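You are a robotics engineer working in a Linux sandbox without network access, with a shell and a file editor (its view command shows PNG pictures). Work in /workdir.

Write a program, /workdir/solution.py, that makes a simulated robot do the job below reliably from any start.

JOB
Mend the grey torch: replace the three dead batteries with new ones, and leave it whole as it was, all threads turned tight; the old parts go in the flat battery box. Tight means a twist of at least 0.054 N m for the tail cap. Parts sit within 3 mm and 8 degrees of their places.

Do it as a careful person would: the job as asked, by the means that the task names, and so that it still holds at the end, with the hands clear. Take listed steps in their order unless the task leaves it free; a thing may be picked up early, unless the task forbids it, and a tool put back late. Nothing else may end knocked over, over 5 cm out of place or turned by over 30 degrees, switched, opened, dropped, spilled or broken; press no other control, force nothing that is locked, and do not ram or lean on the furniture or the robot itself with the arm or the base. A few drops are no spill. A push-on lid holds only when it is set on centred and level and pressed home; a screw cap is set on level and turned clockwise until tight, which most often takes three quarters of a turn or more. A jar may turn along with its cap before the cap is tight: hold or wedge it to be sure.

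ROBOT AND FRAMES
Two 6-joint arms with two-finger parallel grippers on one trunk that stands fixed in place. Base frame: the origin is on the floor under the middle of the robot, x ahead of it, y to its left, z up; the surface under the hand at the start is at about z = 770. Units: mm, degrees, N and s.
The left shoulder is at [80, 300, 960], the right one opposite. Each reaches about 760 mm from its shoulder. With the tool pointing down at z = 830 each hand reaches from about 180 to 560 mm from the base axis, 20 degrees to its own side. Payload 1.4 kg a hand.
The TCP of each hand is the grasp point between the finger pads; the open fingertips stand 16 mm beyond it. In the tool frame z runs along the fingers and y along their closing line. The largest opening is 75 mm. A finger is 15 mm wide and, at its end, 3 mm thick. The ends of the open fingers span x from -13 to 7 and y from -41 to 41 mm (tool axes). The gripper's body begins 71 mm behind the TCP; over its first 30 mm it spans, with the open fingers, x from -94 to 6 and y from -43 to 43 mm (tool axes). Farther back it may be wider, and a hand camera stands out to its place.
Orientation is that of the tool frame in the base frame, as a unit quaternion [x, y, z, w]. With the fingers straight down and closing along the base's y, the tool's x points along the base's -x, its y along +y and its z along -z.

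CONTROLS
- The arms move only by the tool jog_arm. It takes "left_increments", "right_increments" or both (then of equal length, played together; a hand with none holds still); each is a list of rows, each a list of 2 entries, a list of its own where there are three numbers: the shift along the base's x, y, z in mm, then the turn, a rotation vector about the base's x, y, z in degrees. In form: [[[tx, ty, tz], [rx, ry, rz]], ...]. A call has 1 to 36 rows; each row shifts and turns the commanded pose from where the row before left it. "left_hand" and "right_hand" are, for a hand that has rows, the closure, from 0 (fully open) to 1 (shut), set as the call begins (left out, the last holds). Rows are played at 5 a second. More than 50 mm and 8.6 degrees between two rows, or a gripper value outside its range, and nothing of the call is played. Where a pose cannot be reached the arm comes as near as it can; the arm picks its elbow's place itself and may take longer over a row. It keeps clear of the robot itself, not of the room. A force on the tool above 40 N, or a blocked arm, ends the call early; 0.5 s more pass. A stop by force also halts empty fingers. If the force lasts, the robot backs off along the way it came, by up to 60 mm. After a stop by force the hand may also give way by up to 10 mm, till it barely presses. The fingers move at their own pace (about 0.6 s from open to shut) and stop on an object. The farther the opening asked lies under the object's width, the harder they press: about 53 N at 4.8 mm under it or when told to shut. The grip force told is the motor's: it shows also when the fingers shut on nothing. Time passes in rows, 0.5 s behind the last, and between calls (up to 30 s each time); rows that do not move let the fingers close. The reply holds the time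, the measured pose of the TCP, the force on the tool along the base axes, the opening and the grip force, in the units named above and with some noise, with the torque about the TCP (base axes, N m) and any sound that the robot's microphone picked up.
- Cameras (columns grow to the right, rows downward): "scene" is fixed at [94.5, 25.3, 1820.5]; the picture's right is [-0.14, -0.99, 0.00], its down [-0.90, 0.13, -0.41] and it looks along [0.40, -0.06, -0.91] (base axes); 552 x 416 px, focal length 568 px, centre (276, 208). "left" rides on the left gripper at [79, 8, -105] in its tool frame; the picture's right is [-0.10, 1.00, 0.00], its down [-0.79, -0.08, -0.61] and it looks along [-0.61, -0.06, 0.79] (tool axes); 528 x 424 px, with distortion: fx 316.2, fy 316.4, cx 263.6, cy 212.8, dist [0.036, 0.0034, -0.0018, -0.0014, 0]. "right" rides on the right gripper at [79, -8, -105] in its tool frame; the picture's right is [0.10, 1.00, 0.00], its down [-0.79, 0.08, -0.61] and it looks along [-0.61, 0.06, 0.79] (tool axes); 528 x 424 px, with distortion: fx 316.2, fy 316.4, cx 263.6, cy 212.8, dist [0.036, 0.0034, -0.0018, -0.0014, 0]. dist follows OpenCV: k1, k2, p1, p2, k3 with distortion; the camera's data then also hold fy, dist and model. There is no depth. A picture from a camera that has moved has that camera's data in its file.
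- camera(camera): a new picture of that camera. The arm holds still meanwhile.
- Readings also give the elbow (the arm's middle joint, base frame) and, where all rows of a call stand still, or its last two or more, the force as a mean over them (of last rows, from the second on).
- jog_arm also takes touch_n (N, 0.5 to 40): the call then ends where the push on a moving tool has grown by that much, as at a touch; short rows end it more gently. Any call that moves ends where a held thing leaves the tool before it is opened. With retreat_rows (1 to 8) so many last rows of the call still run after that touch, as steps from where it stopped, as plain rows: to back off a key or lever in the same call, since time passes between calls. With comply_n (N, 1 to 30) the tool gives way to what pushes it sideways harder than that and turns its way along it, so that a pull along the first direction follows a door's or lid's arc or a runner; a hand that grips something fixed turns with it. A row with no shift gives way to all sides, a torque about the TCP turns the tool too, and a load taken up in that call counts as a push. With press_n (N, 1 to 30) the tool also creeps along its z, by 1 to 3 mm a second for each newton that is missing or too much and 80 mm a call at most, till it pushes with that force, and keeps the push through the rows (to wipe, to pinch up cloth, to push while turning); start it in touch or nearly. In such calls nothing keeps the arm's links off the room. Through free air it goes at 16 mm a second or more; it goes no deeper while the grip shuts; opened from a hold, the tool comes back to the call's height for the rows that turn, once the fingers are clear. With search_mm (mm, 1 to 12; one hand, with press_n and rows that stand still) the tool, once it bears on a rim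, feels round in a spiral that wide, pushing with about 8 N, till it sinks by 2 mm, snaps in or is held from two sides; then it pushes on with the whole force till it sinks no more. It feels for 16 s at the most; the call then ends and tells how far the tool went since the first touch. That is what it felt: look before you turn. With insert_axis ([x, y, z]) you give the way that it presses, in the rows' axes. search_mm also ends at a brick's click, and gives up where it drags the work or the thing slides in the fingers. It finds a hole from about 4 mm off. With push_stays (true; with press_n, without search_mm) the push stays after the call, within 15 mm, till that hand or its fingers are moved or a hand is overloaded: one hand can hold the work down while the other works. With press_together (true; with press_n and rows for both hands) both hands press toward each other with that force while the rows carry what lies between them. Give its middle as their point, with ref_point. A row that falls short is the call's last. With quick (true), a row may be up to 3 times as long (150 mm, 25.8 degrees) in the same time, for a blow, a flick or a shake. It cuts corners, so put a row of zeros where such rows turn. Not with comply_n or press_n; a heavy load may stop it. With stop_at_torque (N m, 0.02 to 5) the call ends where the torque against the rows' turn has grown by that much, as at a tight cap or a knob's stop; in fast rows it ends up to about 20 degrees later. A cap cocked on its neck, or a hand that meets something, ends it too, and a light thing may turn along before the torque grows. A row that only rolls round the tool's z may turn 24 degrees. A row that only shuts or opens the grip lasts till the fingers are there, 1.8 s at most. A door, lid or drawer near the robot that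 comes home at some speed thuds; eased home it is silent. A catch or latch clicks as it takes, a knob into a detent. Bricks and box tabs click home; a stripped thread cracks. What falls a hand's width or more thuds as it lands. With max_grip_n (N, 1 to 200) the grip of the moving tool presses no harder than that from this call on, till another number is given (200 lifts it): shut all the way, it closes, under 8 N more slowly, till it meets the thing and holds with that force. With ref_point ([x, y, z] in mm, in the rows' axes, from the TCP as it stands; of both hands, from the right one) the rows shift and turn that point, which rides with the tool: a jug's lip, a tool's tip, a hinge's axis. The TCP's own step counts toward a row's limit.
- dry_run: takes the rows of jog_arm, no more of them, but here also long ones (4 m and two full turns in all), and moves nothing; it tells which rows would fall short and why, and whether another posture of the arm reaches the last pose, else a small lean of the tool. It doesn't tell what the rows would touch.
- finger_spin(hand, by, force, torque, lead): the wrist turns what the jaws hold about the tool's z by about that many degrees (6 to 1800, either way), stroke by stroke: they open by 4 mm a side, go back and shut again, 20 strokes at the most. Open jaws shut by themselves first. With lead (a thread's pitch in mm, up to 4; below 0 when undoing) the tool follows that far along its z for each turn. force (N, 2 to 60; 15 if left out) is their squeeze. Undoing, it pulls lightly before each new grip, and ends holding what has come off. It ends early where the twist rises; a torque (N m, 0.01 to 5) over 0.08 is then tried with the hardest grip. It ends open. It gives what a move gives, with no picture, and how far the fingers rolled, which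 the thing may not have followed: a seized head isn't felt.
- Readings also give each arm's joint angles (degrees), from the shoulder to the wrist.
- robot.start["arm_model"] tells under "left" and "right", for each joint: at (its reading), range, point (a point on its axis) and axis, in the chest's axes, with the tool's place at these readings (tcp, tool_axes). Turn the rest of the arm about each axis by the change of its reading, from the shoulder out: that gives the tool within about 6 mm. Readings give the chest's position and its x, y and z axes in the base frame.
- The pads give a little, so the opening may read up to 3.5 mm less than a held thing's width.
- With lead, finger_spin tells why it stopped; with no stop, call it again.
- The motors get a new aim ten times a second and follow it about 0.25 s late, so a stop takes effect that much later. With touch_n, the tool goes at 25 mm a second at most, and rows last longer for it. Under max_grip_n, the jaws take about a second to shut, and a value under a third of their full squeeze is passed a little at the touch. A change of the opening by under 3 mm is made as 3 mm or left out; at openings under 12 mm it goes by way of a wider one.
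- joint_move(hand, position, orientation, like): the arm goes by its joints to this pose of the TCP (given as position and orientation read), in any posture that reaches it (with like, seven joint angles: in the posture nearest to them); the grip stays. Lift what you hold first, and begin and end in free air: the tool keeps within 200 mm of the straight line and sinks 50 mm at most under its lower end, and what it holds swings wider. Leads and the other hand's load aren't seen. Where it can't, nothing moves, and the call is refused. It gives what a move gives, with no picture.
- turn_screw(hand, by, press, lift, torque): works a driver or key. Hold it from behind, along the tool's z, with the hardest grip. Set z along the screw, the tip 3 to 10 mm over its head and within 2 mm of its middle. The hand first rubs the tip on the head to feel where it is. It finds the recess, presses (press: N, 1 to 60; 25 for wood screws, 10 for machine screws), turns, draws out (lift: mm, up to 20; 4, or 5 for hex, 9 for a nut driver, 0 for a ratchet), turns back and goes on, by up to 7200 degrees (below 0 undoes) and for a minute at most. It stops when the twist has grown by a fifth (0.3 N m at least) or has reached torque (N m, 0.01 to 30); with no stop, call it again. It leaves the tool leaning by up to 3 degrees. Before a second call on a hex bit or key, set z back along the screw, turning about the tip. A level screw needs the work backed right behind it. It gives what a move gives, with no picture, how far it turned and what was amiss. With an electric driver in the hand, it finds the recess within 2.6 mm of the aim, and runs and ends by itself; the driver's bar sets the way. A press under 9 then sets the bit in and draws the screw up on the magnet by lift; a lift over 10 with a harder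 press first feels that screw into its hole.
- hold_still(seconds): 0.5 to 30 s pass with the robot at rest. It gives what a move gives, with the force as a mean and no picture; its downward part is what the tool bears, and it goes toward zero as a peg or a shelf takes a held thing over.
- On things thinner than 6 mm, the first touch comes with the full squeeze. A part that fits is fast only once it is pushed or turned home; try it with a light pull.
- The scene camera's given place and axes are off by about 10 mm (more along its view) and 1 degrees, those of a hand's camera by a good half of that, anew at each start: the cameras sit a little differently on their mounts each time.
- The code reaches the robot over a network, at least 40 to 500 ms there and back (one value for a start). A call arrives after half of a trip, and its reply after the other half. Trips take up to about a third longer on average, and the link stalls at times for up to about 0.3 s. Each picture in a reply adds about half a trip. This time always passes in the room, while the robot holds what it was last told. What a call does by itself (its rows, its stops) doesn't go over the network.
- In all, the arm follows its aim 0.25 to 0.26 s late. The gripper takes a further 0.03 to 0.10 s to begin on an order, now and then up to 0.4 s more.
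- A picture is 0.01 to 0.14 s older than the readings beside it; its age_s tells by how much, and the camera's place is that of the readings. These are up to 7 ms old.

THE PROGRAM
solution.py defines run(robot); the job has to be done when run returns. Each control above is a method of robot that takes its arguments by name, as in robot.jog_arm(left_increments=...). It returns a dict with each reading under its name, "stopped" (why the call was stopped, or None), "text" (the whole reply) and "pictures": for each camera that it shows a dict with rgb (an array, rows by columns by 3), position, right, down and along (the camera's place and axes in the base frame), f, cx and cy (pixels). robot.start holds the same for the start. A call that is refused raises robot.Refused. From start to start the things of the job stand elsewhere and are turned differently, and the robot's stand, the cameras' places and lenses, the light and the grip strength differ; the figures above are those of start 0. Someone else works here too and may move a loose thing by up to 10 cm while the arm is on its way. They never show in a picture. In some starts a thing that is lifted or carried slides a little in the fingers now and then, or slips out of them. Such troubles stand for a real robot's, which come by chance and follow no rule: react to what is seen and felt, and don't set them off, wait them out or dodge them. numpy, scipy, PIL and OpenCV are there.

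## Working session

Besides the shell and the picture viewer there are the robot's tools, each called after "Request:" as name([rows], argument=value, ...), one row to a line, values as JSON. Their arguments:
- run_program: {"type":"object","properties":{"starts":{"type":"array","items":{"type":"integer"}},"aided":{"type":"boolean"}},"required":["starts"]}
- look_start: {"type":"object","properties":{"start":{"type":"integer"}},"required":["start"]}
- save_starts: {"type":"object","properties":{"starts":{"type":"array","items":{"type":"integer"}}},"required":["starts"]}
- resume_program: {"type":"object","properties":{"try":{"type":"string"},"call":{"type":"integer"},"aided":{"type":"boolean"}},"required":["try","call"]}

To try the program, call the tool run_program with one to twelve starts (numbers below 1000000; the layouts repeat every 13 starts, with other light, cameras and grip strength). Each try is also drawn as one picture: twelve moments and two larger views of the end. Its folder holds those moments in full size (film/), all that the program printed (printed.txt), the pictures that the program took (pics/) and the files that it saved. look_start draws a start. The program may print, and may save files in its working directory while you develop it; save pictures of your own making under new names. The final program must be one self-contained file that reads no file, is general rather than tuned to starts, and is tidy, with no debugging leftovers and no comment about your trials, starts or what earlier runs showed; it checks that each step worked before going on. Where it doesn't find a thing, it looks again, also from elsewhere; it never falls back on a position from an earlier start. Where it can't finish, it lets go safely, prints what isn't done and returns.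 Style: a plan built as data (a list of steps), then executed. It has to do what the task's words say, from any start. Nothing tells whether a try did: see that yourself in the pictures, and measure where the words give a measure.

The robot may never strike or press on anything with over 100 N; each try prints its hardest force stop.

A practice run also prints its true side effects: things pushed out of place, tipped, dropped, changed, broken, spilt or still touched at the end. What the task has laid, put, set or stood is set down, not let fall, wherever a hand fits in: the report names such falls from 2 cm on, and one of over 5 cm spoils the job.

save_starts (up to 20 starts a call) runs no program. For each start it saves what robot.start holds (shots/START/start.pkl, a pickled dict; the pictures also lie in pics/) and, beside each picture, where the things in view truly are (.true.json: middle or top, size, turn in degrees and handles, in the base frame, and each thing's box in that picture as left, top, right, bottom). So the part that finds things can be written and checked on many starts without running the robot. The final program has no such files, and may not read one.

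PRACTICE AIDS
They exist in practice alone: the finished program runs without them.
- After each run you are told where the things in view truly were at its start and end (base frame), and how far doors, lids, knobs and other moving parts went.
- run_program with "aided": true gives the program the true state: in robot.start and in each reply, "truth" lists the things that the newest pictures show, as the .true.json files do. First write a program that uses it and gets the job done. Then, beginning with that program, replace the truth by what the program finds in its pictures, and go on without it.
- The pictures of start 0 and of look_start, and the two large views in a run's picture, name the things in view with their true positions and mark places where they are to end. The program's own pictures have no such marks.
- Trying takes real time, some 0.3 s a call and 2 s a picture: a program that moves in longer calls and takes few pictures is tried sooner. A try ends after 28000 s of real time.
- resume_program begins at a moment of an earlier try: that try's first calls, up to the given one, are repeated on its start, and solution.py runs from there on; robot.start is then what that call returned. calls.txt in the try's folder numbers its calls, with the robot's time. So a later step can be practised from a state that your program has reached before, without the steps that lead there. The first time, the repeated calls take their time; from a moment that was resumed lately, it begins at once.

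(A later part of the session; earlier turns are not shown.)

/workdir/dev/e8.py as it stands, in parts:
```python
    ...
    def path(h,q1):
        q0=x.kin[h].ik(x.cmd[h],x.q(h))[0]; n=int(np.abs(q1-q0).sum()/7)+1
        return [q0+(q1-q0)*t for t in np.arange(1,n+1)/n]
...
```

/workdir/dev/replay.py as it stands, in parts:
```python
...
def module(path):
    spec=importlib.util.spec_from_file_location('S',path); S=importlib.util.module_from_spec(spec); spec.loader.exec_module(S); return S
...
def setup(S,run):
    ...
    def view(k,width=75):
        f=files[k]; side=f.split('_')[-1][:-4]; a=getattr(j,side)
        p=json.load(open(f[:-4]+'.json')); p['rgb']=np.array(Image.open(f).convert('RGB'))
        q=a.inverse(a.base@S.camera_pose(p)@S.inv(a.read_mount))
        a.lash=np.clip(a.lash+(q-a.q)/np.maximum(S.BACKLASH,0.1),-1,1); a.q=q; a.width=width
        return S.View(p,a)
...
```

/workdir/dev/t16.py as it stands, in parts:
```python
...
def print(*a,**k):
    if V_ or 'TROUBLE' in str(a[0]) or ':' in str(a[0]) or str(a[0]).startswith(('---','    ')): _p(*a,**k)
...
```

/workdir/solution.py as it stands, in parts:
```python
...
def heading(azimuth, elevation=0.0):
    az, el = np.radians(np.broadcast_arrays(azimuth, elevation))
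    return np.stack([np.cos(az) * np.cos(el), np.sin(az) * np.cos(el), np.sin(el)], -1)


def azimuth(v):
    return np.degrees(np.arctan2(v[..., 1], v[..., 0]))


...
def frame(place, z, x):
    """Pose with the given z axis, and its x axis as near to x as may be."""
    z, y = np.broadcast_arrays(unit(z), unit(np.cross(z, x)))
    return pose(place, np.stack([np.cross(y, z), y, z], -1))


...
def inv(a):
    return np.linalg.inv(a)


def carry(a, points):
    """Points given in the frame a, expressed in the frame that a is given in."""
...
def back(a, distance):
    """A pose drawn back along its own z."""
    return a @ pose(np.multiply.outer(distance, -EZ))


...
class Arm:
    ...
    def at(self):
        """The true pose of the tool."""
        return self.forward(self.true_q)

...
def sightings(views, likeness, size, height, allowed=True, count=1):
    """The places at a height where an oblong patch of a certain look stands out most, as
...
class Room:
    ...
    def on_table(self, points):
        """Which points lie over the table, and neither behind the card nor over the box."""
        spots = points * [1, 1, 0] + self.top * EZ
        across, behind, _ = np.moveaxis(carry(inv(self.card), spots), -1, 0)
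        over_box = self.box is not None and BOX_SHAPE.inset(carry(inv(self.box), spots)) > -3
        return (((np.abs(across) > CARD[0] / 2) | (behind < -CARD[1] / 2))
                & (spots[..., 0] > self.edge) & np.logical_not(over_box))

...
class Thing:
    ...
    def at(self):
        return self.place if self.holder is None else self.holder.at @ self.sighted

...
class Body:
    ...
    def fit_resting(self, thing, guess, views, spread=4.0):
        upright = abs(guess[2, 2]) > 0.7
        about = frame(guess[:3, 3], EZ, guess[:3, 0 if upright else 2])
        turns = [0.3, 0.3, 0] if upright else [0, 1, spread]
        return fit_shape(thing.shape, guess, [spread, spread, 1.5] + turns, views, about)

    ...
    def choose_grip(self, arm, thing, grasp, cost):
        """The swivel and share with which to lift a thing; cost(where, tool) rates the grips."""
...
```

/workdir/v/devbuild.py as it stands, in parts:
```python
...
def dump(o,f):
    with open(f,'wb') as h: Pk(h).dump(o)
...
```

```bash
cd /workdir; sed -n 270,300p src/45_shapes.py; grep -n "BARREL\b\|OPEN_\|BODY_SHAPE\|torch.shape" src/*.py | head -30; cat > dev/t120.py <<'E'
import sys; sys.path.insert(0,'/workdir/dev')
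from replay import *
S=module(sys.argv[1]); j,view=setup(S,'057_start116')
pickle.dump(0,open('/tmp/x','wb'))
t=j.torch; print(t.shape is S.TORCH_SHAPE)
E
python3 dev/t120.py solution.py; cat src/70_job.py
```

```text
    tones = max((stripes(shape, square @ spin(slope * EX), view) for slope in range(-6, 7, 2)),
                key=lambda tones: np.nansum((tones[5:] - tones[:-5]) ** 2))
    turns, shifts = np.arange(-180, 180, 2.5), np.arange(-6, 6.1, 0.25)
    labels = cross_section(shape, turns + azimuth((inv(square) @ guess)[:3, 0]),
                           carry(inv(square), view.camera[:3, 3])[0])
    surprise = (turns / doubt) ** 2
    if any_slot:
        surprise = np.minimum(surprise, (wrap(turns, 120) / doubt) ** 2 + 5)
    odds = match_stripes(labels, tones) - ((shifts / 2.5) ** 2 + surprise[:, None]) / 2
    odds = np.exp(odds - odds.max())
    best = odds.sum(1).argmax()
    doubt = np.sqrt(np.average(wrap(turns - turns[best], 120) ** 2, weights=odds.sum(1)))
    return turns[best], doubt, shifts[odds[best].argmax()] * square[:3, 1]


PAINTS = {"red": [6.0, -3, -3], "white": [0.0, 2, 6], "on wood": [-4.5, 0, 8]}
FIN = np.array([11.5, 1.0, 49])
SLOTS = (0, 120, 240)
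SEAT = 6.6
SPRUNG = 1.7                               # by how much its spring shifts a cell toward plus
PLUS_FACE = frame(21.3 * EZ, EX, EZ)       # on a cell
CARRIER_END = 26.2
FRONT_RIM = pose([12, 0, -CARRIER_END])    # on the carrier
MOUTH = 38.0                               # from the middle of the torch to its open end
SPIGOT = np.array([12.5, 0, -3.8])         # a point on the lip of the cap's threaded ring
BARREL = [(0, 0, 16, -54, -21, "olive"), (0, 0, 14.1, -21, MOUTH, "olive")]
GROOVES = [(15.3, -20.5, "line"), (14.1, -14, "line"), (14.1, 17, "line"), (14.1, 27.2, "line")]
BODY_SHAPE = Shape(*BARREL, rings=GROOVES + [(12.4, MOUTH, None)])
TORCH_SHAPE = Shape(BARREL[0], (0, 0, 14.1, -21, 52.5, "olive"), rings=GROOVES + [
    (14.1, 37.3, "line"), (10.5, 52.5, None), (2.8, 52.5, "white")])
CAP_SHAPE = Shape((0, 0, 14.1, 0, 14.5, "olive"), (0, 0, SPIGOT[0], SPIGOT[2], 0, None),
src/45_shapes.py:295:BARREL = [(0, 0, 16, -54, -21, "olive"), (0, 0, 14.1, -21, MOUTH, "olive")]
src/45_shapes.py:297:BODY_SHAPE = Shape(*BARREL, rings=GROOVES + [(12.4, MOUTH, None)])
src/45_shapes.py:298:TORCH_SHAPE = Shape(BARREL[0], (0, 0, 14.1, -21, 52.5, "olive"), rings=GROOVES + [
src/55_things.py:110:BY_BARREL = Grasp(10, 7, [(-8, -8)], 50, 27.5, 50, within=1)
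src/64_handling.py:102:        near = best([0], [0, 10, 20] if own and thing.grasp is BY_BARREL else [0])
src/70_job.py:45:        self.torch = Thing("torch", TORCH_SHAPE, olive, right, BY_BARREL)
src/70_job.py:114:        self.hold(self.right, torch, BY_BARREL)
src/70_job.py:165:        self.torch.shape, self.torch.spills = BODY_SHAPE, True
src/70_job.py:182:        self.hold(self.right, torch, BY_BARREL)
src/70_job.py:438:        self.hold(self.right, torch, BY_BARREL)
src/70_job.py:476:        self.hold(self.right, torch, BY_BARREL)
src/70_job.py:500:        self.hold(self.right, torch, BY_BARREL)
src/70_job.py:523:        torch.shape, torch.spills = TORCH_SHAPE, False
misfit 0.2483541465952408 [-0.4  0.5  0.5  1.2 -2.7  1.5] [-0.2 -0.2  0.  -5.7  0.4  2.7]
top 767.5
True
# ---------------------------------------------------------------- the steps of the job

STROKE = 160                               # degrees by which one grip turns the cap
ON_CAP = back(BY_CAP.grip(0), MOUTH)       # the torch's pose in the hand that turns its cap
WORK_SIDE = heading(0, 22)                 # where the slot in work faces, in the right tool
TIGHT = 0.14                               # N m of twist, well over the 0.054 that are asked
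TIPPING = -44                              # degrees by which the torch is tilted to empty it
# By how much the carrier stands out of the torch when it can be gripped, and when it is clear.
HALF_OUT, CLEAR = 32, 59
# How a part is fitted by feel: one edge dips in first and finds the wall, and then the part is
# set straight under a light push. Each stage gives the push toward the wall and inward, how far
# behind the leading edge it bears, the slide and the tilt.
ENTERING = [(0, 4, 8, 0, 18), (3, 5, 8, 2, 18), (4, 6, 8, 1, 18), (3, 7, 8, 0, 13),
            (2, 7, 8, 0, 8), (2, 7, 12, 0, 4), (1, 7, 12, 0, 0), (0, 7, 12, 0, -4)]
CAPPING = [(0, 5, 0, 0, 16), (0, 11, 0, 0, 16), (3, 5, 0, 2, 16), (5, 5, 0, 2, 16),
           (6, 6, 0, 2, 16), (3, 6, 0, 0, 10), (3, 6, 0, 0, 5), (2, 6, 0, 0, 0), (0, 6, 0, 0, 0)]
SEATING = [(0, 4, 0, 0, 20), (3, 5, 0, 2, 20), (5, 5, 0, 2, 20), (7, 5, 0, 2, 20),
           (4, 7, 0, 0, 13), (3, 8, 5, 0, 7), (1, 13, 18, 0, 5), (0, 17, 20, 0, 4)]
EASING_OUT = [(0, -pull, 0, 0, dip) for pull in (5, 7, 9) for dip in (0, 2, 0, -2)]
# Where the dead cells go in the box, clear of the heap in its middle: x, y and bearing.
BERTHS = [(-30, -6, -73), (17.5, 23.5, -3), (32.5, -6, -85)]


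def standing_out(torch, distance):
    """The pose of a carrier that stands out of the torch's mouth."""
    return back(torch, CARRIER_END - MOUTH - distance)


def dipped(site, place, dip):
    """A pose near a site, with its x axis tilted inward."""
    return site @ pose(place, turn(dip * EY))


def off_slot(carrier, tool):
    """A cost for coming at the carrier other than straight at a slot."""
    return (wrap(azimuth(-(inv(carrier) @ tool)[:, :3, 2]), 120) / 10) ** 2


class Job(Body):
    """The right hand holds the work, and the left one works on it."""

    def __init__(self, robot):
        super().__init__(robot)
        left, right = self.arms
        self.torch = Thing("torch", TORCH_SHAPE, olive, right, BY_BARREL)
        self.cap = Thing("tail cap", CAP_SHAPE, olive, left, BY_CAP)
        self.paints = ["red"] * 3              # of the cells in the carrier's slots
        self.carrier = Thing("carrier", carrier_shape(self.paints), red_or_white, left, BY_WAIST)
        self.dead = [Thing("dead cell", DEAD_SHAPE, bright_red, right, grasp)
                     for grasp in (BY_NEAR_END, BY_NEAR_END, BY_FAR_END)]
        self.fresh = [Thing("new cell", RACKED_SHAPE, white, left, BY_MIDDLE) for _ in SLOTS]
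        self.seats = [twirl(slot) @ pose(SEAT * EX) for slot in SLOTS]
        self.seating = None                    # the slot being filled, and the left hand's pose
        self.torch_place = None                # where it stood,
        self.torch_grip = BY_TAIL.grip(0.5)    # and how it was lifted

    def take_stock(self):
        self.map_room()
        views = self.scan(self.right, [420, -60]) + self.scan(self.left, [380, 220])
        self.spot_cells(views[3:])
        if not self.spot(self.torch, views):
            self.find(self.torch)
        self.things, self.torch_place = [self.torch, *self.fresh], self.torch.at

    def spot_cells(self, views):
        """Note which holes of the stand hold the new cells that have not been taken yet."""
        if not self.room.find_stand(views):
            raise Trouble("the stand with the new cells is not in sight")
        fits = [fit_shape(FILLED_HOLE, pose(hole), [3, 3, 1.5, 0, 0, 0], views)
                for hole in carry(self.room.stand, grid([-45, 0, 45], [-18, 18], [6]))]
        print("  cells", [(w[:3, 3].round(), round(float(s), 2)) for w, s in fits])  #D
        racked = [cell for cell in self.fresh if cell.shape is RACKED_SHAPE]
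        fits = sorted(fits, key=lambda fit: -fit[1])[:len(racked)]
        places = [where for where, strength in fits if strength > FOUND]
        places.sort(key=lambda where: where[1, 3])
        for cell in racked[::-1]:
            if places:
                cell.place = places.pop()
            elif cell.holder is None and cell.grasp is not None:
                cell.shape = FRESH_SHAPE
            else:
                raise Trouble("a new cell is not in the stand")

    def find(self, thing):
        if self.seating is not None and thing in self.fresh:
            return self.note_seated(thing)     # the check of its slot will tell if it is not there
        if thing.shape is RACKED_SHAPE:
            self.spot_cells(self.scan(self.left, self.room.stand[:3, 3]))
        if thing.shape is not RACKED_SHAPE:
            super().find(thing)

    def note_loose(self, part, grip):
        """Note that a part has come loose in the left hand."""
        part.place = self.left.at @ grip
        part.pass_to(self.left)
        self.things.append(part)

    def note_stowed(self, part):
        """Note that a part is no longer loose."""
        part.pass_to(None)
        self.things.remove(part)

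    def empty_hands(self):
        """Set everything down, to take it afresh, unless a cell lies loose in the carrier."""
        if self.seating is None:
            for arm in self.arms:
                self.put_down(arm)

    def take_torch(self):
        torch = self.torch
        if torch.holder is None and torch.at[2, 2] > 0.7:
            self.pick(self.left, torch, BY_TAIL)
            self.torch_place, self.torch_grip = torch.place, torch.grip
        self.hold(self.right, torch, BY_BARREL)

    def present_tail(self):
        """Hold the torch so that the left hand can turn about its axis. Returns that hand's
        pose as a function of its turn."""
        def poses(where, swivel, _):
            return aim(where, ON_CAP, swivel + grid([0, -0.5, -0.25, 0.25, 0.5]) * STROKE)

        swivel, _ = self.meet(self.torch, poses, "turn the cap", slope=(30, 70))
        return lambda turned=0: aim(self.torch.at, ON_CAP, swivel + turned)

    def strokes(self, way):
        """Take grip after grip on the cap, and yield the path of a stroke for each.
        way is 1 to undo it and -1 to do it up."""
        self.take_torch()
        left, hand_pose = self.left, self.present_tail()
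        turns = way * np.linspace(-STROKE / 2, STROKE / 2, 25)
        left.jaws(BY_CAP.opening)
        self.close_in(left, self.torch, lambda: hand_pose(turns[0]), 0.8, (55, 20))
        for _ in range(14):
            self.grip(left, self.cap, BY_CAP)
            yield left.solve(hand_pose(turns[1:]))
            left.jaws(BY_CAP.opening)
            left.follow(left.solve(hand_pose(turns[-2::-1])), 2)
            self.measure(self.torch, left.look())
            left.settle(hand_pose(turns[0]), 1)
        raise Trouble("the tail cap turns without end")

    def comes_free(self, forces):
        """Pull the left hand straight back from the work, harder and harder, till it gives."""
        def distance():
            return carry(inv(left.at), work.at[:3, 3])[2]

        left, work, commands = self.left, self.right.load, [arm.command for arm in self.arms]
        before = distance()
        for force in forces:
            self.press(-force * left.at[:3, 2], carry(left.at, TIP * EZ))
            print("  pull", TAP.n, force, round(distance() - before, 1), left.width)  #D
            if distance() - before > 7 + force / 2:
                self.relax()
                left.back_off(25)
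                return True
        left.play(commands[:1], 2, commands[1:])
        return False

    def unscrew_cap(self):
        left = self.left
        for path in self.strokes(1):
            left.follow(path, 2)
            if self.comes_free((5, 9)):
                break
        self.torch.shape, self.torch.spills = BODY_SHAPE, True
        self.note_loose(self.cap, BY_CAP.grip(0))
        left.back_off(30)

    def park_cap(self):
        self.put_down(self.left, lambda where: (450 - where[:, 1, 3]) / 200)

    def take_out_carrier(self):
        """Let the carrier slide half out, against the left hand's shut fingers, and take it."""
        def waist(where, swivel, out):
            return aim(standing_out(where, out), BY_WAIST.grip(0), swivel)

        def poses(where, swivel, _):
            return [waist(where, swivel, out) for out in (CLEAR, HALF_OUT)]

        left, torch, carrier = self.left, self.torch, self.carrier
        self.put_down(left)
        self.hold(self.right, torch, BY_BARREL)
        swivel, _ = self.meet(torch, poses, "take out the carrier", slope=(3, 6),
                              tilts=(0, TIPPING))
        left.jaws(BY_WAIST.opening)
        self.close_in(left, torch, lambda: waist(torch.at, swivel, CLEAR), 1)
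        left.jaws(11)
        self.tilt_together(torch.at, TIPPING)
        left.jaws(BY_WAIST.opening)
        self.measure(torch, left.look())
        left.go(waist(torch.at, swivel, HALF_OUT), 1, pace=6)
        left.look()  #D
        self.grip(left, carrier, BY_WAIST)
        self.draw_out(BY_WAIST.grip(0))
        self.note_loose(carrier, BY_WAIST.grip(0))
        torch.spills = False
        self.check_grip(left)

    def draw_out(self, grip):
        """Draw the carrier the rest of the way out of the torch, by feel where it binds."""
        left, torch = self.left, self.torch
        site = inv(torch.at) @ left.at @ grip
        for _ in range(4):
            left.go(back(torch.at @ site, HALF_OUT - CLEAR - 15) @ inv(grip), pace=4)
            print("  drawn", TAP.n, self.place_in(site, grip).round(1))  #D
            if self.place_in(site, grip)[2] > CLEAR - HALF_OUT:
                return
            self.relax()
            self.feel_in(site, grip, EASING_OUT)
        self.let_go(left)
        raise Trouble("the carrier binds in the torch")

    # -- the cells

    def present_slot(self, paint):
        """Hold the carrier by its ends, with a slot that has such a cell to the work side."""
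        def askew(grip):
            return np.array([angle((grip @ self.seats[slot])[..., :3, 0], WORK_SIDE)
                             for slot in slots])

        def cost(where, tool):
            return (askew(inv(tool) @ where).min(0) / 15) ** 2

        slots = [slot for slot, each in enumerate(self.paints) if each == paint]
        for _ in range(4):
            if self.carrier.holder is None:
                self.hold(self.left, self.carrier, BY_WAIST)
            self.hold(self.right, self.carrier, BY_ENDS, cost)
            self.check_grip(self.right)
            print("  askew", askew(self.carrier.grip))  #D
            if askew(self.carrier.grip).min() < (21 if paint else 30):
                return slots[askew(self.carrier.grip).argmin()]
            self.hold(self.left, self.carrier, FOR_TURNING, off_slot)
        raise Trouble("the carrier does not turn the right way")

    def note_slot(self, slot, paint):
        self.paints[slot] = paint
        self.carrier.shape = carrier_shape(self.paints)

    def slot_down(self, slot):
        """A cost for holding the carrier so that a loose cell would roll out of a slot."""
        def cost(where, _):
            up, aside, _ = (where @ self.seats[slot])[:, 2, :3].T
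            return 10 * np.maximum(0.2 + 0.55 * np.abs(aside) - up, 0)

        return cost

    def push(self, force):
        """Press the left fingertips straight ahead, against the work."""
        self.press(force * self.left.at[:3, 2], carry(self.left.at, TIP * EZ))

    def pull_cell(self, cell):
        def poses(where, _, share):
            return [where @ seat @ inv(facing(FROM_SLOT.grip(share)))]

        left, carrier, slot = self.left, self.carrier, self.present_slot("red")
< truncated lines 304-391 >
...      print("  proud", TAP.n, carry(inv(seat) @ where, [-20 * EZ, 20 * EZ]).ravel().round(1), round(strength, 2), [t["now"] for t in TAP.things if "contact spring" in t["name"]])  #D
        ends = carry(inv(seat) @ where, [-20 * EZ, 20 * EZ])[:, 0]
        if ends.max() < -3.3 or plus_end(where, view, in_slot=True) < max(0.08, 0.85 - strength):
            return np.full(2, np.inf)
        return ends

    def seat_cell(self, cell):
        """Dip a cell's plus end into the slot, slide it up to the contact, and press the other
        end down the spring. The fingers let go only when the spring holds it."""
        def poses(where, *_):
            return [dipped(where @ site, place, dip) @ inv(facing(cell.grip) @ PLUS_FACE)
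                    for place, dip in (([-5, 0, 15], 20), ([-5, 0, 3], 20), ([0, 0, 0], 0))]

        left, carrier, slot = self.left, self.carrier, self.present_slot(None)
        site = back(self.seats[slot], -SPRUNG) @ PLUS_FACE
        self.hold(left, cell, BY_MIDDLE)
        self.check_grip(left)
        self.meet(carrier, poses, "put in a cell", self.slot_down(slot))
        self.close_in(left, carrier, lambda: poses(carrier.at)[0], 2, (35, 0))
        if plus_end(cell.at, self.measure_both(PLUS_FACE[:3, 3], site[:3, 3])) < -0.2:
            cell.grip = cell.sighted = cell.grip @ END_OVER_END
            self.put_down(left)
            raise Trouble("a new cell lay the other way round")
        for tool, within in zip(poses(carrier.at), (1.2, 0.8)):
            left.go(tool, within, pace=3)
        self.right.look(), left.look()  #D
        edge = facing(cell.grip) @ PLUS_FACE
        self.seating = slot, inv(self.right.at) @ poses(carrier.at)[2]
        held = self.feel_in(site, edge, SEATING)
        self.relax()
        proud = self.stands_proud(slot).max()
        if proud > 6.2 and (np.isfinite(proud) or not held):      # the fingers may hide the cell
            self.withdraw(site, edge)
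            if self.place_in(site, edge)[2] < 13:
                self.comes_free((7, 12, 17))
            self.seating = None
            self.put_down(left)
            raise Trouble("a new cell does not go into its slot")
        self.seating = slot, inv(self.right.at) @ left.at
        self.note_seated(cell)
        left.jaws(FROM_SLOT.opening)
        left.back_off(14)

    def note_seated(self, cell):
        self.note_stowed(cell)
        self.note_slot(self.seating[0], "white")

    def put_in_cell(self, cell):
        """Seat a new cell, and press it home with the shut fingers where they let go of it."""
        if cell in self.things:
            self.seat_cell(cell)
        left, (slot, tool), along = self.left, self.seating, 0
        left.jaws(4)
        for force in 17, 20, 24:
            goal = moved(self.right.at @ tool, along * (self.carrier.at @ self.seats[slot])[:3, 2])
            left.go(back(goal, 12), 0.8, pace=4)
            left.look()  #D
            for share in 0.2, 0.5, 1:
                if carry(inv(self.right.at @ tool), left.at[:3, 3])[2] < 6:
                    self.push(share * force)
                    print("  push", TAP.n, share * force, carry(inv(self.right.at @ tool), left.at[:3, 3]).round(1))  #D
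            self.right.look()  #D
            self.relax()
            left.back_off(16)
            minus, plus = self.stands_proud(slot)
            if max(minus, plus) < 1.5:
                self.seating = None
                return
            along = 14 if plus > minus else -5
        if np.isfinite(plus):
            raise Trouble("a new cell stands out of its slot")
        self.seating = None
        self.note_slot(slot, None)
        self.things.append(cell)
        raise Lost(cell)

    # -- putting the torch together

    def insert_carrier(self):
        """Work the carrier's front end into the torch, and let it slide down from there. It is
        tilted toward one finger, as it would swivel between them the other way."""
        def sideways(share):
            return facing(carrier.grip) @ twirl(np.where(share < 0.5, -90, 90))

        def mouth(where, swivel, share):
            return aim(back(where, -MOUTH), carrier.grip, swivel) @ sideways(share)

        def poses(where, swivel, share):
            rim = sideways(share) @ FRONT_RIM
            return [dipped(mouth(where, swivel, share), place, dip) @ inv(rim)
                    for place, dip in (([8, 0, 12], 18), ([8, 0, -2], 18), ([12, 0, -25], 0))]

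        left, torch, carrier = self.left, self.torch, self.carrier
        self.hold(left, carrier, BY_WAIST, off_slot)
        self.hold(self.right, torch, BY_BARREL)
        self.check_grip(left)
        swivel, share = self.meet(torch, poses, "put in the carrier", slope=(42, 65))
        self.close_in(left, torch, lambda: poses(torch.at, swivel, share)[0], 2, (40, 0))
        self.measure_both(-CARRIER_END * EZ, MOUTH * EZ)
        site, edge = inv(torch.at) @ mouth(torch.at, swivel, share), sideways(share) @ FRONT_RIM
        self.touch_down(site, edge, 8, 18)
        for stages in ENTERING, ENTERING[3:]:
            self.feel_in(site, edge, stages)
            self.relax()
            place = self.place_in(site, edge)
            print("  sunk", TAP.n, place.round(1)), self.right.look(), TAP.rel("battery carrier")  #D
            astray = norm(place[:2] - [12, 0]) > 7
            if astray or place[2] < -14:
                break
        if astray or place[2] > -14:
            self.withdraw(site, edge)
            self.put_down(left)
            raise Trouble("the carrier does not go into the torch")
        self.note_stowed(carrier)
        torch.spills = True
        left.jaws(BY_WAIST.opening)
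        left.back_off(45)

    def put_carrier_back(self):
        """Insert the carrier, and see that its tail end shows in the torch's mouth."""
        def contact(arm, reach):
            view = arm.look()
            self.measure(torch, view, needed=False)
            print("  contact", TAP.n, wide_contact(back(torch.at, -MOUTH - 3), view, reach)), TAP.rel("battery carrier")  #D
            return wide_contact(back(torch.at, -MOUTH - 3), view, reach)

        def poses(where, swivel, _):
            return [back(aim(where, ON_CAP, swivel), 30)]

        torch, carrier = self.torch, self.carrier
        if carrier in self.things:
            self.insert_carrier()
        self.hold(self.right, torch, BY_BARREL)
        if contact(self.right, 4) > 0.12:
            return
        choice = self.meet(torch, poses, "look into the torch", slope=(35, 65))
        self.travel(self.left, poses(torch.at, *choice)[0])
        if contact(self.left, 12) > 0.12:
            return
        with suppress(Lost):
            self.find(carrier)
            self.things.append(carrier)
            torch.spills = False
            raise Trouble("the carrier has fallen beside the torch")
        self.take_out_carrier()
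        carrier.grip = carrier.sighted = carrier.grip @ END_OVER_END
        self.put_down(self.left)
        raise Trouble("the carrier was in the torch the wrong way round")

    def start_thread(self):
        """Dip the cap's lip into the mouth, slide it up to the wall, level the cap and turn it,
        all under a push against the carrier's spring."""
        def mouth():
            return frame(carry(torch.at, MOUTH * EZ), torch.at[:3, 2], hand_pose(STROKE / 2)[:3, 0])

        left, torch, cap = self.left, self.torch, self.cap
        self.hold(self.right, torch, BY_BARREL)
        self.hold(left, cap, BY_CAP)
        hand_pose = self.present_tail()
        self.check_grip(left)
        lip = frame(cap.grip[:3, 3], cap.grip[:3, 2], EX) @ pose(SPIGOT)
        self.close_in(left, torch, lambda: dipped(mouth(), [9, 0, 10], 16) @ inv(lip), 2, (30, 0))
        self.measure_both(SPIGOT * EZ, MOUTH * EZ)
        site = inv(torch.at) @ mouth()
        self.touch_down(site, lip, 9, 16)
        self.feel_in(site, lip, CAPPING)
        self.right.look(), TAP.rel("tail cap")  #D
        for _ in range(4):
            print("  lip", TAP.n, self.place_in(site, cap.grip @ pose(SPIGOT * EZ)).round(1))  #D
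            if norm(self.place_in(site, cap.grip @ pose(SPIGOT * EZ))) > 10:
                self.withdraw(site, lip)
                raise Trouble("the tail cap has slid off the torch's mouth")
            turns = twirl(np.linspace(0, -STROKE / 4, 8)[1:])
            self.lean_along(left.solve(left.at @ cap.grip @ turns @ inv(cap.grip)),
                            -6 * torch.at[:3, 2], cap.grip[:3, 3])
        self.right.look(), TAP.rel("tail cap")  #D
        if self.comes_free((0, 5, 9)):
            raise Trouble("the thread of the tail cap does not catch")
        self.note_stowed(cap)
        torch.shape, torch.spills = TORCH_SHAPE, False
        self.let_go(left)

    def turn_tight(self):
        """Do the cap up till both wrists feel its twist rise. Returns how far it has turned."""
        left, right, twists = self.left, self.right, []
        for path in self.strokes(-1):
            for part in np.split(path, 8):
                left.follow(part, 2)
                twists.append((right.moment - left.moment) @ left.at[:3, 2] / 2)
                if twists[-1] > min(np.median(twists), 0.15) + TIGHT:
                    print("  twists", np.array(twists))  #D
                    print(f"The tail cap stops at a twist of {twists[-1]:.2f} N m.")
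                    self.let_go(left)
                    return len(twists) * STROKE / 8

    def screw_cap(self):
        just_set_on = self.cap in self.things
        if just_set_on:
            self.start_thread()
        if self.turn_tight() < STROKE and just_set_on:
            self.unscrew_cap()
            raise Trouble("the tail cap sat askew")

    def take_tail(self):
        """Have the left hand hold the torch in the way in which it lifted it."""
        def as_before(where, tool):
            return angle((inv(tool) @ where)[:, :3, 2], self.torch_grip[:3, 2]) / 4

        self.torch.taker, self.torch.usual = self.left, BY_TAIL
        self.hold(self.left, self.torch, BY_TAIL, as_before)
        self.check_grip(self.left)

    def hold_torch_aside(self):
        """Let the torch hang from the left hand, so that its weight does not swivel it."""
        def tool(x, y, z, swivel):
            return aim(placed(x, y, z, 0, 90), self.torch.grip, swivel)

        def lay_out(x, y, z, swivel):
            goal = tool(x, y, z, swivel)
            return self.room.peril(goal[:, :3, 3]) + (400 - y) / 50, [{self.left: goal}]

        self.take_tail()
        choice = self.choose([(220, 440), (200, 400), (870, 920), (-180, 180)], lay_out, None, None,
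                             "hold the torch aside")
        self.travel(self.left, tool(*choice))

    def stand_torch(self):
        self.take_tail()
        self.put_down(self.left, lambda where: norm(where[:, :2, 3] - self.torch_place[:2, 3]) / 3)

    # -- clearing away

    def find_box(self):
        places = [] if self.room.box is None else [self.room.box[:2, 3]]
        for place in places + [(520, -150), (540, -330)]:
            if self.room.find_box(self.scan(self.right, place)):
                return
        raise Trouble("the flat battery box is not in sight")

    def box_cell(self, cell, berth):
        """Lay a dead cell in the box, as low down as the fingers fit in."""
        def tool(aside, height, dip, swivel):
            grip = cell.grip if cell.grip[0, 2] > 0 else cell.grip @ END_OVER_END
            lying = placed(*berth[:2], height, berth[2], dip) @ pose(np.multiply.outer(aside, EX))
            return self.room.box @ aim(lying, grip, swivel)

        def lay_out(aside, height, dip, swivel):
            goal = tool(aside, height, dip, swivel)
            balls = np.vstack([finger_balls(10), place_balls(cell.grip, cell.shape.balls)])
            to_heap, to_walls = room_in_box(place_balls(inv(self.room.box) @ goal, balls))
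            drop = height - HEAP[0][2, 3]
            cramped = np.maximum(12 - to_heap, 0) ** 2 / 9 + np.maximum(3 - to_walls, 0) ** 2 / 2.25
            margin = np.minimum(*(right.margin(right.inverse(raised(goal, up))) for up in (0, 45)))
            return (cramped + (drop / 20) ** 4 + shortfall(drop - 0.37 * np.abs(dip), 2, 4)
                    + shortfall(margin, 7, 14)), [{right: raised(goal, 45)}]

        right = self.right
        self.hold(right, cell, cell.usual)
        self.check_grip(right)
        choice = self.choose([(-5, 5), (-30, 0), (-35, 35), (-50, 50)], lay_out, None, None,
                             "reach into the box")
        print("  room", np.round(room_in_box(place_balls(inv(self.room.box) @ tool(*choice), np.vstack([finger_balls(10), place_balls(cell.grip, cell.shape.balls)]))), 1))  #D
        self.make_way(self.left, raised(tool(*choice), 45))
        self.travel(right, raised(tool(*choice), 45))
        for rise, within in (32, 3), (20, 1.2):
            view = right.look()
            self.measure(cell, view, needed=False)
            where, strength = fit_shape(BOX_SHAPE, self.room.box, [4, 4, 1, 0.3, 0.3, 2], [view])
            print("  box", TAP.n, gap(where, self.room.box).round(1), strength)  #D
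            if strength < FOUND:
                self.find_box()
                raise Trouble("the flat battery box was not where it should be")
            self.room.box = where
            right.settle(raised(tool(*choice), (right.at - tool(*choice))[2, 3]), within)
            right.go(raised(tool(*choice), rise), pace=3)
        way_out = right.solve(raised(tool(*choice), np.arange(5, 46, 5)))
        self.note_stowed(cell)
        for rise in 12, 6, 0:
            right.go_on(raised(tool(*choice), rise))
        right.look()  #D
        right.jaws(12.7)
        right.follow(way_out, 2)
        self.check_boxed(cell, berth)
        TAP.tr("dead battery", "flat battery box")  #D

    def check_boxed(self, cell, berth):
        """See that a cell lies in the box or, if its place there is hidden, not beside it."""
        def shows(view):
            view.loads.append((BOX_SHAPE, box))
            guesses = [box @ placed(*berth[:2], HEAP[0][2, 3], berth[2] + off, 0)
                       for off in (0, -15, 15)]
            print("  boxed", TAP.n, [round(float(self.fit_resting(cell, guess, [view], 5)[1]), 2) for guess in guesses])  #D
            return any(self.fit_resting(cell, guess, [view], 5)[1] > FOUND for guess in guesses)

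        box = self.room.box
        if not shows(self.right.look()):
            views = self.scan(self.right, box[:3, 3])
            if (not any(map(shows, views)) and self.spot(cell, views)
                    and norm((cell.at - box)[:2, 3]) < 110):
                self.things.append(cell)
                raise Trouble("a dead cell has fallen beside the box")

    def clear_hands(self):
        for arm in self.arms:
            self.put_down(arm)
            self.travel(arm, arm.forward(HOME))
            arm.jaws(75)
```

```bash
cd /workdir; cat > dev/t120.py <<'E'
import sys; sys.path.insert(0,'/workdir/dev')
from replay import *
S=module(sys.argv[1]); j,view=setup(S,'057_start116')
t=j.torch; t.shape=S.BODY_SHAPE; j.things=[t]
print('edge',j.room.edge)
for k in (299,305,308,311,860,874,876,878,890,893,895):
    v=view(k,50); a=j.right if v.side=='right' else j.left
    print(k,v.side,'tcp',a.at[:3,3],'x',a.at[:3,0].round(2)*10,'z',a.at[:3,2].round(2)*10)
views=[view(k,75) for k in (867,869,871)]
allowed=j.room.on_table(S.MAP); shape=t.shape; top=j.room.top; length=shape.high-shape.low
for where,match in S.sightings(views,t.likeness,(length,2*shape.radius),top+shape.radius,allowed,2):
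    for way in (1,-1):
        g=S.back(S.frame(where[:3,3],way*where[:3,0],S.EZ),(shape.low+shape.high)/2)
        w,s=j.fit_resting(t,g,views)
        print('match',round(match,2),'way',way,w[:3,3],'az',round(S.azimuth(w[:3,2])),'strength',round(s,3))
        for k in (874,876,878):
            w,s=j.fit_resting(t,w,[view(k,50)]); print('    ',k,w[:3,3],round(S.azimuth(w[:3,2])),round(s,3))
E
python3 dev/t120.py solution.py; sed -n 1,130p src/45_shapes.py
```

```text
misfit 0.2483541465952408 [-0.4  0.5  0.5  1.2 -2.7  1.5] [-0.2 -0.2  0.  -5.7  0.4  2.7]
top 767.5
edge 176.0
299 right tcp [ 287.  -122.3  841.5] x [-9.9  0.1  1.7] z [-1.7 -0.1 -9.9]
305 left tcp [315.5 -78.8 930.5] x [ 9.7 -0.7 -2.3] z [-0.9 -9.9 -0.9]
308 right tcp [ 325.7 -141.9  954.4] x [2.1 4.7 8.6] z [-1.1  8.8 -4.5]
311 right tcp [ 324.6 -119.7  943.8] x [2.  4.6 8.6] z [-1.2  8.9 -4.5]
860 right tcp [ 292.7 -123.   844.8] x [-9.9  0.2  1.4] z [-1.4 -0.1 -9.9]
874 right tcp [241.2 -82.  842.4] x [-7.2  5.7  4. ] z [-4.   1.2 -9.1]
876 right tcp [228.6 -78.9 818.6] x [-7.1  5.8  3.9] z [-4.   1.2 -9.1]
878 right tcp [215.5 -74.5 791.9] x [-7.1  5.8  3.9] z [-4.   1.1 -9.1]
890 right tcp [240.  -77.9 843.3] x [-7.1  5.9  3.8] z [-4.1  0.9 -9.1]
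893 right tcp [227.8 -77.5 817.8] x [-7.1  5.9  3.8] z [-4.1  0.9 -9.1]
895 right tcp [216.5 -75.  791.1] x [-7.1  5.9  3.8] z [-4.1  0.9 -9.1]
match 0.56 way 1 [206.  -67.7 786. ] az 145 strength 0.469
     874 [207.  -68.1 785.2] 144 0.721
     876 [206.5 -67.9 784.9] 145 0.763
     878 [206.9 -68.1 784.9] 144 0.802
match 0.56 way -1 [220.4 -77.  785.9] az -34 strength 0.359
     874 [219.9 -77.1 785.2] -37 0.348
     876 [209.7 -69.7 784.5] -37 0.35
     878 [210.1 -70.4 784.6] -38 0.497
match 0.47 way 1 [234.5 -86.3 784.9] az 146 strength 0.184
     874 [234.2 -85.7 784.9] 147 0.299
     876 [234.8 -86.5 785.5] 146 0.263
     878 [223.9 -79.9 785.8] 145 0.351
match 0.47 way -1 [235.  -86.9 781.4] az -35 strength 0.205
     874 [234.7 -86.2 781.2] -35 0.408
     876 [235.7 -87.  781.7] -35 0.408
     878 [235.3 -91.4 780.1] -37 0.36
# ---------------------------------------------------------------- shapes in pictures

def to_fingers(points, narrow, wide):
    """About how far points of the tool frame lie from the fingers, at any opening between two."""
    x, y, z = np.moveaxis(points, -1, 0)
    outer = wide / 2 + np.maximum(6.3 - 0.175 * z, 3.5 - 0.41 * z)
    return np.max([z - TIP - 0.7, -71 - z, x - 6.5, -75 - x, 0.66 * (z - TIP) - 0.75 * (x + 7),
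                   narrow / 2 - np.abs(y), np.abs(y) - outer], 0)


def finger_gap(*hands):
    """The room between the fingers of two hands, each given by its pose and two openings."""
    gaps = []
    for (tool, *widths), (other, *others) in hands, hands[::-1]:
        balls = place_balls(inv(other) @ tool, np.vstack([finger_balls(each) for each in widths]))
        gaps.append((to_fingers(balls[..., :3], *others) - balls[..., 3]).min(-1))
    return np.minimum(*gaps)


def in_hand(points, width):
    """Which points of the tool frame lie within the fingers or the gripper's body."""
    in_body = (np.abs(points - [-44, 0, -85]) < [50, 45, 22]).all(-1)
    return in_body | (to_fingers(points, width, width) < 0)


def in_the_way(points, view, shape):
    """Which points lay within the hands at the time of a view, or in loads other than shape."""
    hidden = [in_hand(carry(inv(tool), points), width) for tool, width in view.hands]
    hidden += [other.holds(carry(inv(where), points)) for other, where in view.loads
               if other is not shape]
    return np.any(hidden, 0)


def pieces(points, outward, paint):
    """An edge cut into pieces of six points, each with its outward way and paint."""
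    outward = np.broadcast_to(outward, points.shape).reshape(-1, 6, 3).mean(1)
    return [(piece, way, paint) for piece, way in zip(points.reshape(-1, 6, 3), outward)]


class Tub:
    """The shape of an open box, with its origin in the middle of its top. What lies in it is
    given as pairs of a pose and a shape."""

    def __init__(self, size, contents):
        self.size, self.contents = size, contents

    def inset(self, points):
        """How far points lie within the inner faces of the walls."""
        return (self.size[:2] / 2 - 3 - np.abs(points[..., :2])).min(-1)

    def holds(self, points):
        inside = (np.abs(self.inset(points) + 1.2) < 0.6) & (points[..., 2] < -0.6)
        for where, shape in self.contents:
            inside |= shape.holds(carry(inv(where), points))
        return inside

    def edges(self, eye):
        rims = (0, 0.5, "red"), (0, 0.5, None), (2.3, 0.5, None), (1, self.size[2], None)
        result = []
        for side in range(0, 360, 90):
            ways = heading(side) + np.linspace(-0.75, 0.75, 48)[:, None] * heading(side + 90)
            for inset, depth, paint in rims:
                result += pieces(ways * (self.size / 2 - inset) - depth * EZ, heading(side), paint)
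        for where, shape in self.contents:
            result += [(carry(where, points), where[:3, :3] @ outward, paint)
                       for points, outward, paint in shape.edges(carry(inv(where), eye))]
        return result


class Shape:
    """A thing made of rods along its z axis: (x, y, radius, lower end, upper end, paint).
    Rings (radius, height, paint) are marks on it, and fins are given by their azimuth."""

    def __init__(self, *rods, rings=(), fins=()):
        self.rods, self.rings, self.fins = rods, rings, fins
        self.radius = max(rod[2] for rod in rods)
        self.low, self.high = min(rod[3] for rod in rods), max(rod[4] for rod in rods)
        inset = min(0.7 * self.radius, (self.high - self.low) / 2)
        self.balls = grid([0], [0], np.linspace(self.low + inset, self.high - inset, 4),
                          [self.radius])

    def holds(self, points):
        inside = np.zeros(points.shape[:-1], bool)
        for x, y, radius, low, high, _ in self.rods:
            inside |= ((norm(points[..., :2] - (x, y)) < radius - 0.2)
                       & (points[..., 2] > low + 0.1) & (points[..., 2] < high - 0.1))
        for fin in self.fins:
            local = points @ turn(EZ * fin) - FIN[0] / 2 * EX
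            inside |= (np.abs(local) < FIN / 2 - 0.05).all(-1)
        return inside

    def edges(self, eye):
        """Short pieces of the outline as seen from eye: points, outward ways and paint."""
        def along(low, high):
            return np.linspace(low + 0.5, high - 0.5, 6 * round((high - low) / 7))[:, None] * EZ

        result = []
        for x, y, radius, low, high, paint in self.rods:
            middle = np.array([x, y, 0])
            facing = azimuth(eye - middle)
            half = np.degrees(np.arccos(min(1, radius / norm((eye - middle)[:2]))))
            for way in heading(facing - half), heading(facing + half):
                result += pieces(middle + radius * way + along(low, high), way, paint)
            ways = heading(facing + (np.linspace(-60, 60, 18) if radius < 6 else np.r_[0:360:5]))
            for end, way in (low, -EZ), (high, EZ):
                result += pieces(middle + radius * ways + end * EZ, way, paint)
        for radius, height, paint in self.rings:
            ways = heading(np.r_[0:360:5 if radius > 6 else 10])
            result += pieces(radius * ways + height * EZ, ways, paint)
        for fin, side in itertools.product(self.fins, (-1, 1)):
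            way = side * heading(fin + 90)
            result += pieces(FIN[0] * heading(fin) + FIN[1] / 2 * way + along(-22, 22), way, None)
        return result


class Outline:
    """A shape's visible edges in one view, and how the picture looks across each of them."""

    def __init__(self, shape, where, view, reach):
        eye = carry(inv(where), view.camera[:3, 3])
        points, outward, paints = map(np.array, zip(*shape.edges(eye)))
        ends = points[:, [0, 2, 5], None]
        sight = ends + unit(eye - ends) * np.r_[0.6:25:0.6, 25:100:2][:, None]
        hidden = shape.holds(sight) | in_the_way(carry(where, sight), view, shape)
        pixels = view.project(carry(where, points))
        seen = ~hidden.any((1, 2)) & (sample(view.free, pixels) > 0).all(1)
        self.view, self.points, pixels = view, carry(where, points[seen]), pixels[seen]
        normals = unit(pixels[:, -1] - pixels[:, 0])[:, ::-1] * [1, -1]
        beyond = view.project(carry(where, points[seen, 2] + outward[seen])) - pixels[:, 2]
        self.normals = normals * np.where((beyond * normals).sum(1) < 0, -1, 1)[:, None]
```

```bash
cd /workdir; cat > dev/t121.py <<'E'
import sys; sys.path.insert(0,'/workdir/dev')
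from replay import *
S=module(sys.argv[1]); j,view=setup(S,'057_start116')
t=j.torch; t.shape=S.BODY_SHAPE; j.things=[t]
t.place=S.frame([206.9,-68.1,784.9],S.heading(144),S.EZ)
for k in (878,895,949,968,986,1040,1057,1076):
    view(k,50); g=S.inv(j.right.at)@t.place
    z=np.linspace(-54,38,93); r=np.where(z<=-21,16,14.1)
    ang=np.radians(np.r_[0:360:5])
    P=np.stack([r[:,None]*np.cos(ang),r[:,None]*np.sin(ang),z[:,None]+0*ang],-1).reshape(-1,3)
    Q=S.carry(g,P); under=(Q[:,2]<16.7)&(Q[:,0]<6.5)&(0.66*(Q[:,2]-16)-0.75*(Q[:,0]+7)<0)
    print(k,'along',round(S.carry(S.inv(g),8*S.EZ)[2],1),'pitch',round(-np.degrees(np.arcsin(g[2,2]))),'width between the fingers',round(np.ptp(Q[under,1]),1))
view(848,20)
try: print(j.choose_grip(j.right,t,S.BY_BARREL,S.no_cost))
except S.Trouble as e: print('usual grasp:',type(e).__name__,e)
E
python3 dev/t121.py solution.py; cat src/80_plan.py; sed -n 1,60p dev/t97.py
```

```text
misfit 0.2483541465952408 [-0.4  0.5  0.5  1.2 -2.7  1.5] [-0.2 -0.2  0.  -5.7  0.4  2.7]
top 767.5
878 along -7.6 pitch -23 width between the fingers 32.1
895 along -8.4 pitch -23 width between the fingers 32.2
949 along -8.3 pitch -22 width between the fingers 32.4
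968 along -8.2 pitch -22 width between the fingers 32.4
986 along -8.4 pitch -22 width between the fingers 32.4
1040 along -9.0 pitch -23 width between the fingers 32.5
1057 along -9.6 pitch -22 width between the fingers 32.7
1076 along -8.0 pitch -23 width between the fingers 32.6
usual grasp: OutOfReach there is no room or reach to pick up the torch

# ---------------------------------------------------------------- the plan

def make_plan(job):
    """The steps: what each is called, what it does and, for those that must not be done
    twice, how to tell that it is done although it ended in trouble."""
    def loose(thing, wanted=True):
        return lambda: (thing in job.things) == wanted

    plan = [("calibrate the arms", job.calibrate, None),
            ("find the torch and the new cells", job.take_stock, None),
            ("take the torch", job.take_torch, None),
            ("unscrew the tail cap", job.unscrew_cap, loose(job.cap)),
            ("set the tail cap aside", job.park_cap, None),
            ("take out the carrier", job.take_out_carrier, loose(job.carrier))]
    for number, (dead, fresh) in enumerate(zip(job.dead, job.fresh), 1):
        plan += [(f"pull out dead cell {number}", partial(job.pull_cell, dead), loose(dead)),
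                 (f"lay dead cell {number} aside", partial(job.put_down, job.left), None),
                 (f"fetch new cell {number}", partial(job.fetch_cell, fresh), None),
                 (f"put in new cell {number}", partial(job.put_in_cell, fresh), None)]
    plan += [("put the carrier back", job.put_carrier_back, None),
             ("screw the tail cap tight", job.screw_cap, None),
             ("free the right hand", job.hold_torch_aside, None),
             ("find the flat battery box", job.find_box, None)]
    for number, (dead, berth) in enumerate(zip(job.dead, BERTHS), 1):
        plan += [(f"box dead cell {number}", partial(job.box_cell, dead, berth),
                  loose(dead, False))]
    return plan + [("stand the torch up in its place", job.stand_torch, None),
                   ("take the hands clear", job.clear_hands, None)]


def carry_out(job, name, action, is_done):
    """Try a step again and again, and sort things out in between. Tells whether it worked."""
    trouble, job.squeeze = None, 0
    for attempt in range(9):
        try:
            if trouble is not None:
                job.recover(trouble)
            if is_done is None or not is_done():
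                if attempt in (3, 6):
                    job.empty_hands()
                action()
            mark(name)  #D
            return True
        except (Trouble, ValueError) as error:
            trouble = error
            print(f"{name}: {trouble}")
            print("  TROUBLE", TAP.n, [f.name for f in traceback.extract_tb(error.__traceback__)])  #D
    return False


def run(robot):
    job = Job(robot)
    plan = make_plan(job)
    while plan and carry_out(job, *plan[0]):
        plan.pop(0)
    if plan:
        job.missing.clear()
        carry_out(job, "let go", job.clear_hands, None)
        print("Not done:", "; ".join(name for name, _, _ in plan))
    else:
        print("The torch is mended, and its dead cells are in the flat battery box.")
# mock with injected faults: t97.py seed0 seed1
src=open('/workdir/dev/t16.py').read()
exec(src[:src.index('for s in map')])
_pl=Arm.play; R=None; EV=[]
def fall(j,t):
    for _ in range(50):
        p=t.at[:2,3]+R.normal(size=2)*30
        w=placed(*p,j.room.top+t.shape.radius,R.uniform(-180,180),0)
        b=place_balls(w,t.shape.balls)
        if (j.room.leeway(b[:,:3])-b[:,3]).min()>0 and all(ball_gap(b,place_balls(e.at,e.shape.balls))>0 for e in j.things if e is not t and e.holder is None): return w
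def play(a,commands,rest=1,others=(),**o):
    _pl(a,commands,rest,others,**o)
    if len(commands)>3 and a.load is not None and not EV and TAP.n>WHEN and a.at[2,3]>800 and (not WHAT or a.load.name==WHAT[0] and STEP.startswith(WHAT[1])):
        w=fall(J,a.load)
        if w is not None:
            a.load.fallen=w; a.width=0; EV.append((TAP.n,a.load.name,w[:2,3].round())); raise Trouble('slip '+str(EV[-1]))
Arm.play=play
def spot(s,t,views):
    t.seen_at(t.__dict__.pop('fallen',t.at)); return True
Body.spot=spot
Job.spot_cells=lambda s,v:[setattr(c,'shape',FRESH_SHAPE) for c in s.fresh if hasattr(c,'fallen')]
WHAT=os.environ.get('WHAT','').split(':') if os.environ.get('WHAT') else None
L=[0,1,2,3,4,5,6,7,9,10,11]
for seed in range(int(sys.argv[1]),int(sys.argv[2])):
    R=np.random.default_rng(seed); np.random.seed(seed); s=L[seed%11]; EV.clear(); WHEN=R.integers(5,590) if not os.environ.get('WHAT') else 0
    J=j=layout(s); j.torch.shape=TORCH_SHAPE; j.cap.shape=CAP_SHAPE; [setattr(d,'shape',DEAD_SHAPE) for d in j.dead]; t=time.time(); j.torch_place=j.torch.place=pose(np.array([p for n,p in j.T if n=='torch'][0])-[3,0,2.5]); j.things=[j.torch]+j.fresh; print('--- seed',seed,'layout',s,WHEN)
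    j.room.box[:2,3]=np.array([p for n,p in j.T if n=='flat battery box'][0][:2])-[3,0]
    for c,p in zip(j.fresh,sorted([p for n,p in j.T if n=='new white battery'],key=lambda p:p[1])): c.place=pose(np.array(p)-[3,0,2.5]); c.shape=RACKED_SHAPE
    try:
      plan=make_plan(j)[2:]
      if WHAT and WHAT[0]!='carrier':
          plan=[p for p in plan if not any(w in p[0] for w in ('cell','carrier','box'))]
      for st in plan:
        STEP=st[0]
        if not carry_out(j,*st): _p('FAILED',seed,st[0]); break
        if st[0]=='take out the carrier': j.carrier.sighted=j.carrier.grip=j.carrier.grip@twirl(s*60+30)
    except Exception: _p('CRASH',seed,traceback.format_exc()[-600:])
    _p('END',seed,round(TAP.t),gap(j.torch.at,j.torch_place)[:3].round()); sys.stdout.flush()
```

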